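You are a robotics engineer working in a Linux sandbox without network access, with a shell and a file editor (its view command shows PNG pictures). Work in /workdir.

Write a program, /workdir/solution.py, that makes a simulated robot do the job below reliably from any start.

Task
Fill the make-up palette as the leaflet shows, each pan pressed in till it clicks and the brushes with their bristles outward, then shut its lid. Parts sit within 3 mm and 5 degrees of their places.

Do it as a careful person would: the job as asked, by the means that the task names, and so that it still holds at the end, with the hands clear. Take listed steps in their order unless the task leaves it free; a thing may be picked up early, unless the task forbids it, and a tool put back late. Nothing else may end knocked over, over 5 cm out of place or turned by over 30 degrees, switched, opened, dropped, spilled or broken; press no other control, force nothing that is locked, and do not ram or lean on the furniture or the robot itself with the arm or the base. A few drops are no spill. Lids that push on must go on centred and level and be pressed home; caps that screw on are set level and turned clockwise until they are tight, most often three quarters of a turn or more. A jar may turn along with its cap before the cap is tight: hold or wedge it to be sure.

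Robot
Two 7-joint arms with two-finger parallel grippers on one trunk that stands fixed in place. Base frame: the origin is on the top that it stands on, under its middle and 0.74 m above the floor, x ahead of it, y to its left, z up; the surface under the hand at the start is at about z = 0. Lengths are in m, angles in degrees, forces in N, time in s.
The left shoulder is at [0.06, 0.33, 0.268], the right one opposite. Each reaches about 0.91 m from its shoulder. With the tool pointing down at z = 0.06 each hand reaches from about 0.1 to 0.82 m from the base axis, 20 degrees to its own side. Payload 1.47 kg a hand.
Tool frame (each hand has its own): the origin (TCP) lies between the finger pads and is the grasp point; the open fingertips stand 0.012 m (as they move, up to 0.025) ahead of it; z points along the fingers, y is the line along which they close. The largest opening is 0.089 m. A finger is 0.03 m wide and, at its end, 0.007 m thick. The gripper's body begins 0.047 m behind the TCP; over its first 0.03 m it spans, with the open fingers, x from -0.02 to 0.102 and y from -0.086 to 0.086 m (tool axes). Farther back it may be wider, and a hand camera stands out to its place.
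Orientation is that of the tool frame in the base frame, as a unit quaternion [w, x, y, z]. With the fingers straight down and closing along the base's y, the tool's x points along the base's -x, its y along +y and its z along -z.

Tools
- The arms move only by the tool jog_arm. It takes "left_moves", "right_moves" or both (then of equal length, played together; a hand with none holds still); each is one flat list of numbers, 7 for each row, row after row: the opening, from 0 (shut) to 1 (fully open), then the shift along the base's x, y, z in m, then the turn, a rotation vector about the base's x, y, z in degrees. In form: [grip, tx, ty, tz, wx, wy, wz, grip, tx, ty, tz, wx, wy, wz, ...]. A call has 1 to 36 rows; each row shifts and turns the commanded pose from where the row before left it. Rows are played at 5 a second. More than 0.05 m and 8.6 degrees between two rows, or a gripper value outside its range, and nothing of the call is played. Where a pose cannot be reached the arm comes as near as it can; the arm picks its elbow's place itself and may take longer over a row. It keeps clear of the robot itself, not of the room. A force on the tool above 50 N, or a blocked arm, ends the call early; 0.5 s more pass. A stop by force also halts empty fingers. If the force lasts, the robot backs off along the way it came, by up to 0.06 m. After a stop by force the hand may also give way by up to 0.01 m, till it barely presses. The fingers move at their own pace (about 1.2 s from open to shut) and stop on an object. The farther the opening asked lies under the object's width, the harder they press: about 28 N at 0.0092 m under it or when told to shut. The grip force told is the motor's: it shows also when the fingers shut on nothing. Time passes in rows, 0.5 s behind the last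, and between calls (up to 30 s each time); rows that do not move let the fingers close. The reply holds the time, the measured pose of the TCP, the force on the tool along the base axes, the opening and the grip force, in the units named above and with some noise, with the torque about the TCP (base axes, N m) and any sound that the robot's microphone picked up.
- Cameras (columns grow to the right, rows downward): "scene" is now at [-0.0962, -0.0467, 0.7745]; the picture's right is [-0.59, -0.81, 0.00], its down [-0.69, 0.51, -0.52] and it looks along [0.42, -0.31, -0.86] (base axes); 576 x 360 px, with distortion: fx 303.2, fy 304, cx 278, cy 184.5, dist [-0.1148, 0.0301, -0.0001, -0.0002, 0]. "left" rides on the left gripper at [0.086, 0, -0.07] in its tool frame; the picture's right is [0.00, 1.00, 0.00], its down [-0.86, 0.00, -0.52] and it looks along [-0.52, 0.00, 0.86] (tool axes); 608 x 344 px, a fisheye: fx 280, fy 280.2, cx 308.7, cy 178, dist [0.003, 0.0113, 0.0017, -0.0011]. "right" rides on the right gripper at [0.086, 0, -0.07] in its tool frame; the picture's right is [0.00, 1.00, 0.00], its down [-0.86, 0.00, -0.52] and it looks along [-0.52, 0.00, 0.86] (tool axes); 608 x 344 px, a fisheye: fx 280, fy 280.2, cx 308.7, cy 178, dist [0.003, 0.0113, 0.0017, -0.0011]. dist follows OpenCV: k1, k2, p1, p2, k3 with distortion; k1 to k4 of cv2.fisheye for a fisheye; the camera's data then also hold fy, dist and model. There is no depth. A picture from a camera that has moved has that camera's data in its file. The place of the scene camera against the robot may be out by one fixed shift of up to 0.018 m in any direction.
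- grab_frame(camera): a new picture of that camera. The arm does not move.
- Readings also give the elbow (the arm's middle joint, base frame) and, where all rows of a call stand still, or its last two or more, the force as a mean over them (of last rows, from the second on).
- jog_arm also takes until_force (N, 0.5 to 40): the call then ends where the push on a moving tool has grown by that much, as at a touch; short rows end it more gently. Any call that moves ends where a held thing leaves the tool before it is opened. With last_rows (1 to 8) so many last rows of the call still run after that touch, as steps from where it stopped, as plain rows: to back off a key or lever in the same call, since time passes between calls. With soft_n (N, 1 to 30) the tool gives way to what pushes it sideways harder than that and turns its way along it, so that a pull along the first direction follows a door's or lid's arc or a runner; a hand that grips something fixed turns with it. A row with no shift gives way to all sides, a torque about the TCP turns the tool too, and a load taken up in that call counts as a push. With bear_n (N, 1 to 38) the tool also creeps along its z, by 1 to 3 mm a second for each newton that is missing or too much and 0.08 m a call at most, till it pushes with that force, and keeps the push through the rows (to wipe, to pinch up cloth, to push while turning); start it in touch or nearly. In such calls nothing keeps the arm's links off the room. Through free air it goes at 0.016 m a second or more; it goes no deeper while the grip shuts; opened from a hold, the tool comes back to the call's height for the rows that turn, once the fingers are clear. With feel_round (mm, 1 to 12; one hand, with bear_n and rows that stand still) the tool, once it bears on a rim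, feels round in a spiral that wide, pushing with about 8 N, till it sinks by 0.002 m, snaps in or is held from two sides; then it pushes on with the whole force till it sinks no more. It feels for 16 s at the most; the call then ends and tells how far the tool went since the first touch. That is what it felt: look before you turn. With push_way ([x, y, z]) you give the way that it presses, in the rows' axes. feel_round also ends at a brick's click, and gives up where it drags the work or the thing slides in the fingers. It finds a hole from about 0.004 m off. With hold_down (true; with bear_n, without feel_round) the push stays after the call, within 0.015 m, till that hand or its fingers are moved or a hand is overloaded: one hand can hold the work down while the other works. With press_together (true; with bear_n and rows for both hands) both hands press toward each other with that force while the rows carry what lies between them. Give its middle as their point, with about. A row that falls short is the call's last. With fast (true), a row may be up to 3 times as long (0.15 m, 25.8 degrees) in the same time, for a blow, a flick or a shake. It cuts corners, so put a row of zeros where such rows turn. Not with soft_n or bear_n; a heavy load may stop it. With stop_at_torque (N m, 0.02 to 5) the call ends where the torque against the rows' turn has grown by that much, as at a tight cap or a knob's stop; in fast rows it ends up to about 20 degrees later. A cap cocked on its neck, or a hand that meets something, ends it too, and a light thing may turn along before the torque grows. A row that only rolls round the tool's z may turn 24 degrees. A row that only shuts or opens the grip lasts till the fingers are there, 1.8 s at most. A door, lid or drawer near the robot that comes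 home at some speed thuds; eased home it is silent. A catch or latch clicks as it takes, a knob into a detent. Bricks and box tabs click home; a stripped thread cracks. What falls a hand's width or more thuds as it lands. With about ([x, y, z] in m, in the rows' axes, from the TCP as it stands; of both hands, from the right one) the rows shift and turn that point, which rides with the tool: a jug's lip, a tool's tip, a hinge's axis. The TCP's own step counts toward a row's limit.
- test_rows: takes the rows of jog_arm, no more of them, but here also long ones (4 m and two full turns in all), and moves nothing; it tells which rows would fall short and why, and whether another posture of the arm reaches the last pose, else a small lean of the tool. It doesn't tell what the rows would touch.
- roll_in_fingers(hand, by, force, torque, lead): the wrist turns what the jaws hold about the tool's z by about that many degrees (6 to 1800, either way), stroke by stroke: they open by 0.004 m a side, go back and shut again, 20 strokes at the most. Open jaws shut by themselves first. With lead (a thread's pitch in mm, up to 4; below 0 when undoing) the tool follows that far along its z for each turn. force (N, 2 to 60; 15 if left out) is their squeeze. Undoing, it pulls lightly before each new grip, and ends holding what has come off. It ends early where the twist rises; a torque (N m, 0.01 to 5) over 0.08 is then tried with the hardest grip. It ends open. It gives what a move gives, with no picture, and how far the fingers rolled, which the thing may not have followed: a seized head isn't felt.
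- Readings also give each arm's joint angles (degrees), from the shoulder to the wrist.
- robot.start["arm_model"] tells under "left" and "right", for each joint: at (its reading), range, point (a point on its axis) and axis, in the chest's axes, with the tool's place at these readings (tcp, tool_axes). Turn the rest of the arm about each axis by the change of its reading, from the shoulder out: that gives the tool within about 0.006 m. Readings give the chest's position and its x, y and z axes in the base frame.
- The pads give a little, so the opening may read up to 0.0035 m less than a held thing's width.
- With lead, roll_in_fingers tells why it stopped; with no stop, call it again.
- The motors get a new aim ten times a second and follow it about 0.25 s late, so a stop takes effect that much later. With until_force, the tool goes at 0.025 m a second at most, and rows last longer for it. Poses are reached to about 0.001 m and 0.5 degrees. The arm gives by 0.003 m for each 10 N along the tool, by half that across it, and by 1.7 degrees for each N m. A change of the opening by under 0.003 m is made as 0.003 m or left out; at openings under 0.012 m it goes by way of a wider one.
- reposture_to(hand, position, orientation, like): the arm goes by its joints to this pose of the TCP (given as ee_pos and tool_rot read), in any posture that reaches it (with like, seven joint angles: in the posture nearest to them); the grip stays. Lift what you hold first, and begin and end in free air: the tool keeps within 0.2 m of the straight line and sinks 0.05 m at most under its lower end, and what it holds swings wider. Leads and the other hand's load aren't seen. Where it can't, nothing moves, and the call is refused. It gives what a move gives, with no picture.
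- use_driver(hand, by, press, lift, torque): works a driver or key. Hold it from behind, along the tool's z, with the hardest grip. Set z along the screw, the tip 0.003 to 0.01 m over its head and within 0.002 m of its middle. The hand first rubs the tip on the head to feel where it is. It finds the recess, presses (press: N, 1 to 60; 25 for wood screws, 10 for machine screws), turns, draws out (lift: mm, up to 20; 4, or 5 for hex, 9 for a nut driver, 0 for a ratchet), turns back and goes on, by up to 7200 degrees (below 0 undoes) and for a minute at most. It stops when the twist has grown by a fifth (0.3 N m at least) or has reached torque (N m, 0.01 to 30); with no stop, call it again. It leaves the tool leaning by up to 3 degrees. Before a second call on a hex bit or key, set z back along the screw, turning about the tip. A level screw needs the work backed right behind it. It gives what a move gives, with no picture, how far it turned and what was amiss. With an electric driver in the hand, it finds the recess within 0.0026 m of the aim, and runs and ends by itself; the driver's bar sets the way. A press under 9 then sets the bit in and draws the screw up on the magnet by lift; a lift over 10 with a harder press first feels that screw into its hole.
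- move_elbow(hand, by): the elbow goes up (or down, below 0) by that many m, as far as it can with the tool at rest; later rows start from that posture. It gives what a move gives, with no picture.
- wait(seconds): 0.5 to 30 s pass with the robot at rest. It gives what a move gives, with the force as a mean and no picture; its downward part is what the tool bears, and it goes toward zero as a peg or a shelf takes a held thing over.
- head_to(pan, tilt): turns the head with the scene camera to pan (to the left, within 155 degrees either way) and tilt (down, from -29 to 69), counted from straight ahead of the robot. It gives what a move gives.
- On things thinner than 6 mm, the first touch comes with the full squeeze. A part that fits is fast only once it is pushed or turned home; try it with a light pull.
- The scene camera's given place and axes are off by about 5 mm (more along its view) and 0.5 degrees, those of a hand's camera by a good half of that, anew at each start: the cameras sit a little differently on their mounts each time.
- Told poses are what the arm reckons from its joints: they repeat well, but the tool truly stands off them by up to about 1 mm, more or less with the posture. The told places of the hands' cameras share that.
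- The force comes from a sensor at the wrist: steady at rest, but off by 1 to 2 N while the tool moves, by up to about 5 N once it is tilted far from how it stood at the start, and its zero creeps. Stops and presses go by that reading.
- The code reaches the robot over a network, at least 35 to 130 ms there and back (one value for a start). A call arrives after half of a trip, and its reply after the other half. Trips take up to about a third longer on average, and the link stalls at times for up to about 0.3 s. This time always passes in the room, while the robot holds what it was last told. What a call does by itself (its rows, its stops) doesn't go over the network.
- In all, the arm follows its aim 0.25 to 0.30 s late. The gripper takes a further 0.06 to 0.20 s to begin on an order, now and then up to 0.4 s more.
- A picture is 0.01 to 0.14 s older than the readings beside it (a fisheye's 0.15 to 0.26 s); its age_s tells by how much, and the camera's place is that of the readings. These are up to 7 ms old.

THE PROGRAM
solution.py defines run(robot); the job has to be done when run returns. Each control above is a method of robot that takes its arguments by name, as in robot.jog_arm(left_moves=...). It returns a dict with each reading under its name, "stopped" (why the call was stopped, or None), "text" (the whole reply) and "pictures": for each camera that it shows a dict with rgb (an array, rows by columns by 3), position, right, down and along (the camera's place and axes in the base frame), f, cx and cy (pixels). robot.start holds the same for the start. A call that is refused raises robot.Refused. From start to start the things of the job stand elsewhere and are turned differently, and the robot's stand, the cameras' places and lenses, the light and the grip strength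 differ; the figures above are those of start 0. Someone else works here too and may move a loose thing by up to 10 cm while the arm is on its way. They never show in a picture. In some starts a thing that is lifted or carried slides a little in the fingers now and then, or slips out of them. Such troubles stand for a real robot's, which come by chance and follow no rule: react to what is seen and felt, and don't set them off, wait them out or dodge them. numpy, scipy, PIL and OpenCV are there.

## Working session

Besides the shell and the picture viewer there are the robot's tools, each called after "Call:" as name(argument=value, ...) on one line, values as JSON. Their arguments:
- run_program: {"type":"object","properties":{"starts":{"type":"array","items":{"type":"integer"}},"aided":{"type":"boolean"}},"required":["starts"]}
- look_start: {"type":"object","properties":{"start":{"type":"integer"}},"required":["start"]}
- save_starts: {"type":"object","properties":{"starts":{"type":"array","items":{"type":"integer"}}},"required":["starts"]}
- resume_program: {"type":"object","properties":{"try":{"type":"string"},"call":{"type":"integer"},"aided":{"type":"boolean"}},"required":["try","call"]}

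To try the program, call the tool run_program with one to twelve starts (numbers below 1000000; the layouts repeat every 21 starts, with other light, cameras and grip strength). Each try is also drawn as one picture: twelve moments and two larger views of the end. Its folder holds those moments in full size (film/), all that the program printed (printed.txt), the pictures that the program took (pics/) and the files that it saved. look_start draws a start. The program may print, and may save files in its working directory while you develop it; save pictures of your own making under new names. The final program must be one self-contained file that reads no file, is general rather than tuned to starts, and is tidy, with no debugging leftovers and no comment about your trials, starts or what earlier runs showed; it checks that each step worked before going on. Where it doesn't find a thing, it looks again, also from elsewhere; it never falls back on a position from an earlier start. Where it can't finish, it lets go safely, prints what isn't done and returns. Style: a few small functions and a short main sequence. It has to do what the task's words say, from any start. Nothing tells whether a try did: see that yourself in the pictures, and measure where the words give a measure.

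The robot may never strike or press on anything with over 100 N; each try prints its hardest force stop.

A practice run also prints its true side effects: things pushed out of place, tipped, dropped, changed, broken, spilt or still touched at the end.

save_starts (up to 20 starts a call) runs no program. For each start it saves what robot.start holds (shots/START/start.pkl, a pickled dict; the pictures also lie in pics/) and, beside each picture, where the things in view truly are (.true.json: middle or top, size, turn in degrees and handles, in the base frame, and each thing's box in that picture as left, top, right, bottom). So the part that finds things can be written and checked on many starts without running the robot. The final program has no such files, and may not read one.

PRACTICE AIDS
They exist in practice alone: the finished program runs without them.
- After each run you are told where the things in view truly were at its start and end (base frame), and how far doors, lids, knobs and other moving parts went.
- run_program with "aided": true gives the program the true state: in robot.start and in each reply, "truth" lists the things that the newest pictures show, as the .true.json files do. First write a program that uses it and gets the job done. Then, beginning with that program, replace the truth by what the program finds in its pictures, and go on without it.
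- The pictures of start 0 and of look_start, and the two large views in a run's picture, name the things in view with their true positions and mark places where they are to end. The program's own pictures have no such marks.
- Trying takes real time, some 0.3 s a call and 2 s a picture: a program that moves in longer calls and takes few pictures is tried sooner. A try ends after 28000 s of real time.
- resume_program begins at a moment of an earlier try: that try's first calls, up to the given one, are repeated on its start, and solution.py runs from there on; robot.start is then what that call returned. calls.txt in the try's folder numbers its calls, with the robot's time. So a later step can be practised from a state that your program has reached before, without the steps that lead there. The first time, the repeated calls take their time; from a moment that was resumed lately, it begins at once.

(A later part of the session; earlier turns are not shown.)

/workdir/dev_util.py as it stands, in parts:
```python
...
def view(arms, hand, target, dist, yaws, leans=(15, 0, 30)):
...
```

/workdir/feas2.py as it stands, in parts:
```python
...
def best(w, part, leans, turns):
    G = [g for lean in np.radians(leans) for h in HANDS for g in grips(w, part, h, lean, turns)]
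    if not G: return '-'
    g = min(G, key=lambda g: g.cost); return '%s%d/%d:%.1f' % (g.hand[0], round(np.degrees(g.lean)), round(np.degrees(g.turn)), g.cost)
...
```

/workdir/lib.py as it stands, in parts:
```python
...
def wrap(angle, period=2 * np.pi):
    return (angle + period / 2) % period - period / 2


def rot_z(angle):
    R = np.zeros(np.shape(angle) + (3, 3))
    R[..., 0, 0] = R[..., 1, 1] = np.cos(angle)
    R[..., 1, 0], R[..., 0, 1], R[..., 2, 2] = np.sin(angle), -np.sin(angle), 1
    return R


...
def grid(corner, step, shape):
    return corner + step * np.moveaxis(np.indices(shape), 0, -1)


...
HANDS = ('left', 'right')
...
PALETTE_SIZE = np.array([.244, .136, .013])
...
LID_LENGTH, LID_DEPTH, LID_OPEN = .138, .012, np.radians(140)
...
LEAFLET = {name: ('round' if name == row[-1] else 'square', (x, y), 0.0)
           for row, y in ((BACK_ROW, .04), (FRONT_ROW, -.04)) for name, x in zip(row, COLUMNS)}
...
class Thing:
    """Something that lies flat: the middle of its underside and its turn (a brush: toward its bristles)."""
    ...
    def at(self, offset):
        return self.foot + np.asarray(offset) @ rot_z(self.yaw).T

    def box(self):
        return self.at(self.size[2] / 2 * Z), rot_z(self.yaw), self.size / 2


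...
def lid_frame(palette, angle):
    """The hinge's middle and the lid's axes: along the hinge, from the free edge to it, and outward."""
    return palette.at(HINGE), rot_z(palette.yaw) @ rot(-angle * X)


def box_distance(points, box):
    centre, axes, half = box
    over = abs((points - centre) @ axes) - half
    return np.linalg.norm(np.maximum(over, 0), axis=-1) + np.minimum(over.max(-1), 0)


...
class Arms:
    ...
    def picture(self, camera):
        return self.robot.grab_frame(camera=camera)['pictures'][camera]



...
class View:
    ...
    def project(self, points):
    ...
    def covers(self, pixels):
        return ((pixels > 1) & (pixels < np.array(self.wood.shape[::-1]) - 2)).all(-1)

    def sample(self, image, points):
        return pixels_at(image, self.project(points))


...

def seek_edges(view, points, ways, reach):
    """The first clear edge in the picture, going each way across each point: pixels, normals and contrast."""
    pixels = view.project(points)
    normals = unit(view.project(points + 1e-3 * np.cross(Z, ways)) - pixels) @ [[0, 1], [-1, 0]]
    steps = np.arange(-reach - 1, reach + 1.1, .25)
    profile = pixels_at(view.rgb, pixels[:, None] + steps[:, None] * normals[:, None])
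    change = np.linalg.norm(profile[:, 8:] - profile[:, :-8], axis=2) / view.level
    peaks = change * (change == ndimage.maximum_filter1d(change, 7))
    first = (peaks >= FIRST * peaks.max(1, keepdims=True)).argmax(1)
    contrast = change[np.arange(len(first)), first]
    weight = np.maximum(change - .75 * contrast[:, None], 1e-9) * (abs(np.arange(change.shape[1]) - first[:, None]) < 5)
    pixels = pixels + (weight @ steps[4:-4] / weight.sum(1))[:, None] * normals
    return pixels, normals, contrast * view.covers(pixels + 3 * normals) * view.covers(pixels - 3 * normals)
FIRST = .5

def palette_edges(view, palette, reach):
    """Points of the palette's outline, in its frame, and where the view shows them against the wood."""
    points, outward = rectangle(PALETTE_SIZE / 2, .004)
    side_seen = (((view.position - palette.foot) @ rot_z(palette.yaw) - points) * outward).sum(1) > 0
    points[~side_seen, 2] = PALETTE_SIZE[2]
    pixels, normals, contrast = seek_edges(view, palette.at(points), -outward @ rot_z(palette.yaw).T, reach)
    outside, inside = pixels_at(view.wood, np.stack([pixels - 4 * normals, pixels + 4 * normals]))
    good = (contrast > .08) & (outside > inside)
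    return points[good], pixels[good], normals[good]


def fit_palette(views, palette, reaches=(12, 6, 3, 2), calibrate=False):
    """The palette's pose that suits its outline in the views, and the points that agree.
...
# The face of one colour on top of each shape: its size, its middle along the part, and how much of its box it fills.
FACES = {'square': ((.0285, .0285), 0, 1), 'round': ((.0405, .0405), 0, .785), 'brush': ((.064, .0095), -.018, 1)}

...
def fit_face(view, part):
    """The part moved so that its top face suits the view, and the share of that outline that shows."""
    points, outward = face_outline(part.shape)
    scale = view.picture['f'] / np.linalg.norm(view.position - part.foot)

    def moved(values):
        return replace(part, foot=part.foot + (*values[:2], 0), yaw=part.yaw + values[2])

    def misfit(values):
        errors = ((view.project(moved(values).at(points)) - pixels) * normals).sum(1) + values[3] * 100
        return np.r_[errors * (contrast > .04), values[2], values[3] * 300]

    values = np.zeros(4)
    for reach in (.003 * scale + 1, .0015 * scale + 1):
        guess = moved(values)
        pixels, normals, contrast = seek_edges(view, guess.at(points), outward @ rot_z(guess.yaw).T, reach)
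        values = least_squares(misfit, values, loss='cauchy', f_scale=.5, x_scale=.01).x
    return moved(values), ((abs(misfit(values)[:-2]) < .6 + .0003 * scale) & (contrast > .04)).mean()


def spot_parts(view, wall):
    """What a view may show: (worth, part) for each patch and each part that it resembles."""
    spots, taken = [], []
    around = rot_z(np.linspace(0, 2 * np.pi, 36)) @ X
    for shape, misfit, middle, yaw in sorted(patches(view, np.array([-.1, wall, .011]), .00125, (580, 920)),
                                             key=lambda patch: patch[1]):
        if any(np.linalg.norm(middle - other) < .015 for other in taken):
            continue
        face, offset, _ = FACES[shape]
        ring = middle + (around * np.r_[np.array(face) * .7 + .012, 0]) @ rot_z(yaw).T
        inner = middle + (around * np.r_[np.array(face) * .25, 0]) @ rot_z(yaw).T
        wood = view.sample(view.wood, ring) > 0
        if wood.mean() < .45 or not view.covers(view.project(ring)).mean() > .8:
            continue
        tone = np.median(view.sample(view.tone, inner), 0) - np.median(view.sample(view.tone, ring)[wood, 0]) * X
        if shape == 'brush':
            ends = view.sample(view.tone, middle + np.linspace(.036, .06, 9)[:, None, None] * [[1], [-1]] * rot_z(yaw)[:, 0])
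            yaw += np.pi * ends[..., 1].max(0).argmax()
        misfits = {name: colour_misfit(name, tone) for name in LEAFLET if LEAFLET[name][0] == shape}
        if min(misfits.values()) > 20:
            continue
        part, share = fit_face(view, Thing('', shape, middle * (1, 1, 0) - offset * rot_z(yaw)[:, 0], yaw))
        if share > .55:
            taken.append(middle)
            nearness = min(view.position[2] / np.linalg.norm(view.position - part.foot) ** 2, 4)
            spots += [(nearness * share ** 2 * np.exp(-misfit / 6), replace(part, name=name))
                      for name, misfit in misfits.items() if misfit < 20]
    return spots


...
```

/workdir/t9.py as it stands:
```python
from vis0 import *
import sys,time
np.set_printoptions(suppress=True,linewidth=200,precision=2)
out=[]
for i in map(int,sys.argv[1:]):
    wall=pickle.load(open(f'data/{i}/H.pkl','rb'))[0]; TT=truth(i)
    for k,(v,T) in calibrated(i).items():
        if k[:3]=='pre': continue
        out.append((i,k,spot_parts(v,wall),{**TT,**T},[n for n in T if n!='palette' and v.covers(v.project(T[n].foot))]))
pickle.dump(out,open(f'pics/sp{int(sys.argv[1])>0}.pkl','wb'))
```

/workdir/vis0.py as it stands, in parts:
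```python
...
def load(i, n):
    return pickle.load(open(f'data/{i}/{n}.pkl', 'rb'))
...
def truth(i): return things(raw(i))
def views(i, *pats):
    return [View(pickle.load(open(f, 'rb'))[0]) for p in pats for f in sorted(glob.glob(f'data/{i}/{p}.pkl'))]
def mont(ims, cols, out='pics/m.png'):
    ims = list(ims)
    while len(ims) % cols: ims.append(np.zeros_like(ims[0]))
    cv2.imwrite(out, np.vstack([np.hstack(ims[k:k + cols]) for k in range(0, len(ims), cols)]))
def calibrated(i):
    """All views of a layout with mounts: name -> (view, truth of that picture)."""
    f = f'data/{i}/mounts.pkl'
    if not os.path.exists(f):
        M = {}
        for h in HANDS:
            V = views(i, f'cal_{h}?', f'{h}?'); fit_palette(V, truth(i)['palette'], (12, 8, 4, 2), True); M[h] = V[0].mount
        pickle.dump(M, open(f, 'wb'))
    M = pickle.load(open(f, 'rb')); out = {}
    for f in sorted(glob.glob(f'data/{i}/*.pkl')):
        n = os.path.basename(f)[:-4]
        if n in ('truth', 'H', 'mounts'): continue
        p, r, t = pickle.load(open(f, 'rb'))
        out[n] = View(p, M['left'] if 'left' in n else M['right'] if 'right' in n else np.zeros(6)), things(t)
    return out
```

```bash
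cd /workdir && python3 - <<'EOF'
s=open('/workdir/src/f_find.py').read()
s=s.replace("def seek_edges(view, points, ways, reach):","def seek_edges(view, points, ways, reach, clear):").replace("peaks >= FIRST *","peaks >= clear *")
s=s.replace("-outward @ rot_z(palette.yaw).T, reach)","-outward @ rot_z(palette.yaw).T, reach, FIRST)").replace("FIRST = .5","FIRST = 1")
open('/workdir/src/f_find.py','w').write(s)
s=open('/workdir/src/f_parts.py').read()
s=s.replace("outward @ rot_z(guess.yaw).T, reach)","outward @ rot_z(guess.yaw).T, reach, .5)")
s=s.replace('''            ends = view.sample(view.tone, middle + np.linspace(.036, .06, 9)[:, None, None] * [[1], [-1]] * rot_z(yaw)[:, 0])
            yaw += np.pi * ends[..., 1].max(0).argmax()
''','''            yaw += np.pi * (bristles(view, middle, yaw) < bristles(view, middle, yaw + np.pi))
''').replace("def spot_parts(",'''def bristles(view, middle, yaw):
    """How much the line beyond a brush handle's end stands out from what lies on both sides of it."""
    lines = grid(np.array([.038, -.011, -.003]), np.array([.002, .011, 0]), (12, 3, 1))[:, :, 0]
    left, line, right = view.sample(view.tone, middle + lines @ rot_z(yaw).T).swapaxes(0, 1)
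    return np.minimum(abs(line - left).sum(1), abs(line - right).sum(1)).mean()


def spot_parts(''')
open('/workdir/src/f_parts.py','w').write(s)
EOF
cat src/[a-z]_*.py > lib.py; cat > t12.py <<'EOF'
from vis0 import *
import lib
np.set_printoptions(suppress=True,linewidth=200,precision=2)
rng=np.random.default_rng(0)
VV={(i,h):views(i,f'cal_{h}?',f'{h}?') for i in range(20) for h in HANDS}
for first in (1,.8,.6):
    lib.FIRST=first; E=[]
    for (i,h),V in VV.items():
        if len(V)<5: continue
        T=truth(i)['palette']
        for v in V: v.mount=np.zeros(6)
        P,e=fit_palette(V,replace(T,foot=T.foot+np.r_[rng.normal(0,.003,2),0],yaw=T.yaw+rng.normal(0,.02)),(14,10,6,3,2),True)
        E.append(np.r_[(P.foot-T.foot)[:2]*1e3,np.degrees(wrap(P.yaw-T.yaw)),np.median(abs(e)),len(e),V[0].mount[:3]*1e3,np.degrees(V[0].mount[3:])])
    print(first,np.mean(E,0),np.std(E,0),np.max(np.abs(E),0)[:4])
lib.FIRST=1
g=grid(np.array([-.012,-.06,0]),.0001,(240,1200,1))[:,:,0][...,[1,0,2]]; ims=[]
for n in ('pink','white'):
    A=[]
    for i in range(20):
        for k,(v,T) in calibrated(i).items():
            if k.endswith(n):
                p,s=fit_face(v,T[n+' brush']); 
                if s>.7: A.append(v.sample(v.picture['rgb'],p.at(g+.01*Z))); print(n,i,round(s,2),(p.foot-T[n+' brush'].foot)@rot_z(p.yaw)*1e3)
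    ims+=[np.uint8(np.mean(A,0))[...,::-1],A[0][...,::-1]]
mont(ims,1)
EOF
rm data/*/mounts.pkl; python3 t12.py
```

```text
1 [  0.23  -0.18   0.01   0.25 961.32   0.02   0.19  -1.33  -0.11   0.13  -0.2 ] [  0.86   0.82   0.28   0.06 109.08   1.64   1.8    3.62   0.24   0.24   0.2 ] [2.1  2.31 0.7  0.41]
0.8 [  0.23  -0.17   0.05   0.26 957.66   0.02   0.21  -1.27  -0.1    0.14  -0.23] [  0.86   0.82   0.34   0.06 108.57   1.63   1.81   3.62   0.25   0.24   0.23] [2.1  2.3  1.22 0.45]
0.6 [  0.23  -0.17   0.07   0.25 952.79   0.04   0.23  -1.2   -0.1    0.14  -0.25] [  0.86   0.82   0.39   0.06 106.7    1.64   1.8    3.62   0.25   0.25   0.28] [2.11 2.3  1.65 0.47]
pink 2 0.96 [ 0.35 -0.21  0.  ]
pink 5 0.96 [0.75 0.74 0.  ]
pink 7 0.94 [-0.48  0.36  0.  ]
pink 8 0.96 [-1.89 -1.17  0.  ]
pink 9 0.96 [-0.72 -0.91  0.  ]
pink 10 0.94 [2.58 0.19 0.  ]
pink 12 0.96 [1.49 0.14 0.  ]
pink 14 0.96 [ 0.39 -1.06  0.  ]
pink 17 0.96 [0.93 0.53 0.  ]
pink 18 0.96 [ 0.12 -1.4   0.  ]
white 2 0.96 [ 0.06 -0.54  0.  ]
white 4 0.96 [0.23 1.29 0.  ]
white 15 0.96 [-1.04 -0.99  0.  ]
white 17 0.96 [1.43 1.16 0.  ]
```

View /workdir/pics/m.png

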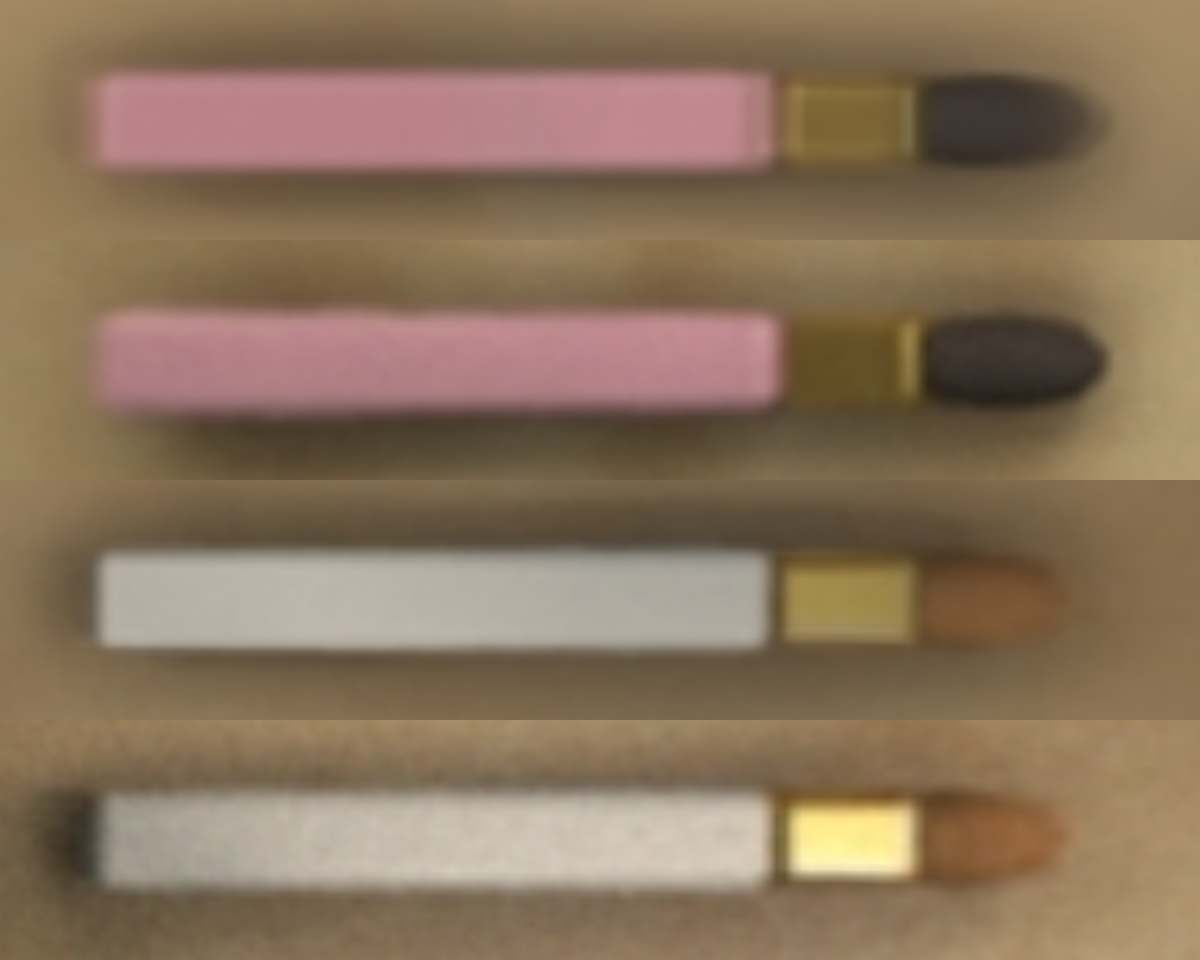

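```bash
cd /workdir && python3 - <<'EOF'
s=open('/workdir/src/f_find.py').read()
s=s.replace("reach, FIRST)","reach, 1)").replace("FIRST = 1\n","\n")
s+='''

def spot_palette(views, wall):
    """The palette roughly: a dark rectangle of its size in the wood, the hinge on the side that the lid greys."""
    corner, step = np.array([-.05, wall, PALETTE_SIZE[2] / 2]), .004
    table = grid(corner, step, (170, 300, 1))[:, :, 0]
    seen = sum(view.covers(view.project(table)) for view in views) + 1e-6
    wood = np.float32(sum(view.sample(view.wood, table) for view in views) / seen)
    dark = np.float32(sum(view.sample(view.tone, table)[..., 0] < -.6 for view in views) / seen) * (1 - wood)
    patch, scores = grid(np.array([-.16, -.16, 0]), step, (81, 81, 1))[:, :, 0], []
    for yaw in np.radians(np.arange(0, 180, 4)):
        outside = (abs(patch @ rot_z(yaw)) - PALETTE_SIZE / 2)[..., :2].max(-1)
        masks = (outside < 0, abs(outside + .008) < .008, abs(outside - .012) < .008)
        score = sum(cv2.filter2D(image, -1, np.float32(mask / mask.sum()))
                    for image, mask in zip((dark, 1 - wood, wood), masks))
        scores.append((score.max(), yaw, table.reshape(-1, 3)[score.argmax()]))
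    score, yaw, middle = max(scores, key=lambda found: found[0])
    either = [Thing('palette', 'palette', middle * (1, 1, 0), yaw + turn) for turn in (0, np.pi)]
    return min(either, key=lambda palette: lid_saturation(views, palette)), score, [lid_saturation(views, p) for p in either]


def lid_saturation(views, palette):
    hinge, axes = lid_frame(palette, LID_OPEN)
    plate = hinge + grid(np.array([-.1, -.12, LID_DEPTH]), .01, (21, 11, 1))[:, :, 0] @ axes.T
    seen = [view.sample(view.tone, plate)[view.sample(view.wood, plate) > 0, 1] for view in views]
    return np.concatenate([[0], *seen]).mean()
'''
open('/workdir/src/f_find.py','w').write(s)
s=open('/workdir/src/f_parts.py').read()
s=s.replace("((.064, .0095), -.018, 1)","((.0675, .0097), -.0163, 1)").replace("np.array([.038, -.011","np.array([.037, -.011").replace("(12, 3, 1)","(13, 3, 1)")
s+='''

def name_parts(spots, names):
    """Each of the named parts that the spots show, where the views agree best."""
    found = {}
    votes = [(sum(w for w, other in spots if other.name == part.name and np.linalg.norm(other.foot - part.foot) < .02)
              + worth, part) for worth, part in spots if part.name in names]
    for vote, part in sorted(votes, key=lambda pair: -pair[0]):
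        if vote > .5 and part.name not in found and all(np.linalg.norm(part.foot - other.foot) > .018 for other in found.values()):
            found[part.name] = part
    return found
'''
open('/workdir/src/f_parts.py','w').write(s)
EOF
cat src/[a-z]_*.py > lib.py; cat > t13.py <<'EOF'
from vis0 import *
np.set_printoptions(suppress=True,linewidth=200,precision=2)
D=pickle.load(open('pics/spFalse.pkl','rb'))+pickle.load(open('pics/spTrue.pkl','rb'))
for i in range(20):
    T=truth(i); wall=pickle.load(open(f'data/{i}/H.pkl','rb'))[0]; s=''
    for pat in ('scene1','left?','right?'):
        P,sc,ls=spot_palette(views(i,pat),wall); t=T['palette']
        s+=' | %4.0fmm %4.0f° %.2f d%.3f'%(np.linalg.norm(P.foot-t.foot)*1e3,np.degrees(wrap(P.yaw-t.yaw)),sc,abs(ls[0]-ls[1]))
    S=[(w,p) for j,k,SS,_,_ in D if j==i and k[:3] not in('par','sce') for w,p in SS if box_distance(p.foot,T['palette'].box())>0]
    F=name_parts(S,LEAFLET); e={n:(np.linalg.norm((p.foot-T[n].foot)[:2])*1e3,abs(np.degrees(wrap(p.yaw-T[n].yaw,{'square':np.pi/2,'round':1e-9,'brush':2*np.pi}[p.shape])))) for n,p in F.items()}
    print(i,s,'parts',len(F),np.max(list(e.values()),0),[n for n in LEAFLET if n not in e or e[n][0]>4 or e[n][1]>4])
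EOF
export OMP_NUM_THREADS=1; (python3 t9.py 0 1 2 3 4 5 6 7 8 9 & python3 t9.py 10 11 12 13 14 15 16 17 18 19; wait); python3 t10.py | tail -16; python3 t13.py
```

```text
weak [(3, 'pink brush', [0.9]), (5, 'navy', [0.7, 0.2, 0.4, 0.7]), (15, 'lagoon', [1.5])]
4019
(np.float64(3.11), 15, 'part_right_lagoon', 'white brush', array([ 0.34, -0.27]), ['white brush'])
(np.float64(2.71), 3, 'cal_left3', 'slate', array([ 0.22, -0.05]), [])
(np.float64(1.76), 14, 'part_right_lagoon', 'white brush', array([ 0.3 , -0.24]), [])
(np.float64(1.56), 14, 'cal_left1', 'pink brush', array([0.39, 0.04]), ['pink brush'])
(np.float64(1.55), 3, 'part_right_champagne', 'champagne', array([ 0.27, -0.39]), ['frost'])
(np.float64(1.54), 5, 'part_left_poppy', 'pink brush', array([ 0.28, -0.09]), ['pink brush'])
(np.float64(1.54), 6, 'cal_right3', 'slate', array([ 0.25, -0.2 ]), [])
(np.float64(1.52), 3, 'cal_right3', 'slate', array([ 0.22, -0.06]), [])
(np.float64(1.45), 19, 'part_right_frost', 'champagne', array([ 0.32, -0.41]), ['frost'])
(np.float64(1.4), 3, 'left2', 'slate', array([ 0.22, -0.06]), [])
(np.float64(1.36), 1, 'part_right_frost', 'champagne', array([ 0.04, -0.24]), ['frost'])
(np.float64(1.33), 2, 'cal_left1', 'champagne', array([ 0.4 , -0.23]), ['frost'])
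(np.float64(1.28), 9, 'cal_left3', 'white brush', array([ 0.23, -0.48]), [])
(np.float64(1.24), 11, 'part_left_poppy', 'navy', array([0.19, 0.1 ]), ['slate'])
0  |   10mm    0° 2.85 d0.105 |  334mm -172° 56604.87 d0.020 |  620mm  -36° 127935.37 d0.057 parts 14 [3.61 1.58] []
1  |   19mm    0° 2.94 d0.099 |  750mm   64° 89813.70 d0.041 |  581mm  -80° 103076.52 d0.113 parts 14 [1.96 0.96] []
2  |    8mm    0° 2.93 d0.080 |  773mm   44° 109720.03 d0.048 |  540mm  -28° 109156.12 d0.016 parts 14 [2.33 2.48] []
3  |    8mm    1° 2.92 d0.086 |  817mm   13° 45256.17 d0.068 |  718mm  177° 72500.47 d0.043 parts 14 [4.4  1.27] ['petal', 'moss']
4  |  733mm  173° 2.78 d0.034 |  329mm -171° 71693.89 d0.015 |  481mm -123° 79970.78 d0.026 parts 14 [3.61 1.74] []
5  |  779mm -167° 2.75 d0.035 |  433mm  -43° 72942.28 d0.036 |  619mm  -15° 115024.56 d0.035 parts 14 [3.57 4.07] ['navy']
6  |    4mm    0° 2.85 d0.111 |  811mm   40° 92747.36 d0.011 |  624mm  -28° 130282.77 d0.080 parts 14 [2.78 0.85] []
7  |   10mm   -1° 2.92 d0.099 |  763mm   43° 108549.08 d0.048 |  388mm  -45° 81177.31 d0.002 parts 14 [3.28 1.98] []
8  |   29mm   -1° 2.97 d0.088 |  356mm  -13° 32515.68 d0.037 |  829mm  179° 113929.03 d0.091 parts 14 [2.67 1.64] []
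9  |   13mm    1° 2.81 d0.120 |  747mm   45° 77284.30 d0.061 |  771mm -103° 62050.48 d0.072 parts 14 [2.95 1.28] []
10  |  733mm   -5° 37296.91 d0.011 |  369mm  -13° 37199.57 d0.053 |  767mm  159° 102542.94 d0.044 parts 14 [2.35 2.04] []
11  |   17mm    0° 2.88 d0.064 |  451mm   12° 64900.47 d0.029 |  698mm  168° 41730.43 d0.083 parts 14 [2.71 1.61] []
12  |   25mm    2° 2.96 d0.102 |  451mm  154° 65241.68 d0.008 |  818mm   -2° 62938.27 d0.101 parts 14 [2.47 1.1 ] []
13  |    5mm    0° 2.85 d0.099 |  814mm -152° 93518.03 d0.012 |  679mm -180° 50267.65 d0.052 parts 14 [3.5  2.09] []
14  |    4mm    0° 2.92 d0.095 |  823mm   12° 57378.13 d0.016 |  510mm  112° 90691.37 d0.012 parts 14 [3.24 2.26] []
15  |   19mm   -1° 2.95 d0.086 |  809mm   63° 113047.64 d0.006 |  519mm  -89° 58486.95 d0.045 parts 14 [3.63 1.38] []
16  |  689mm  -72° 2.77 d0.047 |  279mm -156° 72158.34 d0.115 |  651mm -152° 98504.59 d0.000 parts 14 [2.71 1.66] []
17  |  750mm -180° 2.76 d0.064 |  371mm -176° 80141.23 d0.026 |  386mm -156° 74053.70 d0.028 parts 14 [3.75 2.74] []
18  |   12mm    0° 2.85 d0.095 |  817mm    0° 66724.83 d0.049 |  625mm  -28° 119719.38 d0.057 parts 14 [3.8  2.44] []
19  |    5mm    1° 2.92 d0.089 |  471mm  -19° 64130.09 d0.002 |  825mm  173° 99568.44 d0.102 parts 14 [3.1  0.62] []
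```

```bash
cd /workdir && python3 - <<'EOF'
s=open('/workdir/src/f_find.py').read()
a=s.index("def spot_palette"); b=s.index("def lid_saturation")
s=s[:a]+'''def spot_palette(views, wall):
    """The palette roughly: a dark rectangle of its size in the wood, the hinge on the side that the lid greys."""
    step = .004
    table = grid(np.array([-.05, wall, PALETTE_SIZE[2] / 2]), step, (170, 300, 1))[:, :, 0]
    wood = np.any([view.sample(view.wood, table) for view in views], 0)
    dark = np.any([view.sample(view.tone, table)[..., 0] < -.5 for view in views], 0) & ~wood
    patch, found = grid(np.array([-.16, -.16, 0]), step, (81, 81, 1))[:, :, 0], []
    for yaw in np.radians(np.arange(0, 180, 3)):
        beyond = np.concatenate([side * (patch @ rot_z(yaw))[..., :2] - PALETTE_SIZE[:2] / 2 for side in (-1, 1)], 2)
        strips = [(beyond.argmax(2) == side) & (abs(beyond.max(2) - .009) < .005) for side in range(4)]
        score = cv2.filter2D(np.float32(dark), -1, mean_over(beyond.max(2) < 0)) ** 6
        score *= np.prod([cv2.filter2D(np.float32(wood), -1, mean_over(strip)) for strip in strips], 0)
        found.append((score.max(), yaw, table.reshape(-1, 3)[score.argmax()]))
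    score, yaw, middle = max(found, key=lambda best: best[0])
    either = [Thing('palette', 'palette', middle * (1, 1, 0), yaw + turn) for turn in (0, np.pi)]
    return min(either, key=lambda palette: lid_saturation(views, palette)), score, [lid_saturation(views, p) for p in either]


def mean_over(mask):
    return np.float32(mask / mask.sum())


'''+s[b:]
open('/workdir/src/f_find.py','w').write(s)
s=open('/workdir/t13.py').read()
s=s.replace("for pat in ('scene1','left?','right?'):","for pat in ('scene1','right?','[lr]*t?'):")
s=s[:s.index("    S=[(w,p)")]+'''    w2=spot_palette(views(i,'[lr]*t?'),t.foot[1]+.3)[1]
    print(i,s,'other %.2f'%w2)
'''
open('/workdir/t14.py','w').write(s)
EOF
cat src/[a-z]_*.py > lib.py; python3 t14.py
```

```text
0  |   10mm    0° 0.67 d0.105 |    4mm    0° 0.66 d0.032 |    4mm    0° 0.64 d0.045 other 0.09
1  |   19mm    0° 0.88 d0.099 |    6mm    0° 0.57 d0.060 |    1mm    0° 0.53 d0.064 other 0.02
2  |    8mm   -2° 0.86 d0.082 |    4mm   -2° 0.58 d0.030 |    1mm   -2° 0.71 d0.035 other 0.06
3  |    8mm    0° 0.90 d0.088 |    6mm    3° 0.74 d0.028 |    4mm    3° 0.71 d0.040 other 0.06
4  |  733mm  175° 0.07 d0.006 |    2mm    1° 0.72 d0.072 |    2mm    1° 0.65 d0.082 other 0.02
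5  |  776mm -174° 0.05 d0.048 |    3mm    0° 0.87 d0.054 |    1mm    0° 0.64 d0.065 other 0.02
6  |    4mm    2° 0.49 d0.110 |    3mm    2° 0.81 d0.040 |    3mm    2° 0.77 d0.052 other 0.06
7  |   10mm    0° 0.88 d0.097 |    3mm    0° 0.64 d0.045 |    4mm   -3° 0.67 d0.050 other 0.06
8  |   29mm    0° 0.92 d0.091 |    3mm   -3° 0.71 d0.044 |    3mm   -3° 0.75 d0.053 other 0.06
9  |   12mm    2° 0.75 d0.119 |    6mm   -1° 0.57 d0.097 |    6mm   -1° 0.56 d0.099 other 0.06
10  |    7mm    0° 0.90 d0.102 |    5mm   -3° 0.63 d0.031 |    5mm   -3° 0.65 d0.044 other 0.06
11  |   17mm    0° 0.77 d0.064 |    2mm    0° 0.60 d0.077 |    6mm    0° 0.50 d0.083 other 0.06
12  |   22mm    0° 0.84 d0.101 |    5mm    0° 0.85 d0.030 |    5mm    0° 0.69 d0.048 other 0.05
13  |    5mm    0° 0.78 d0.099 |    3mm    0° 0.48 d0.030 |    3mm    0° 0.50 d0.049 other 0.06
14  |    4mm   -1° 0.86 d0.094 |    2mm    2° 0.65 d0.031 |    4mm    2° 0.76 d0.049 other 0.03
15  |   19mm    1° 0.94 d0.087 |    1mm   -2° 0.54 d0.039 |    3mm    1° 0.60 d0.050 other 0.02
16  |   11mm   -1° 0.15 d0.120 |    8mm   -1° 0.39 d0.119 |    7mm   -1° 0.49 d0.128 other 0.07
17  |  750mm -178° 0.07 d0.074 |    1mm    2° 0.86 d0.053 |    1mm    2° 0.80 d0.054 other 0.02
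18  |   12mm   -2° 0.87 d0.099 |    1mm   -2° 0.50 d0.018 |    4mm   -2° 0.74 d0.045 other 0.06
19  |    1mm   -1° 0.90 d0.088 |    3mm   -1° 0.67 d0.045 |    3mm   -1° 0.60 d0.060 other 0.04
```

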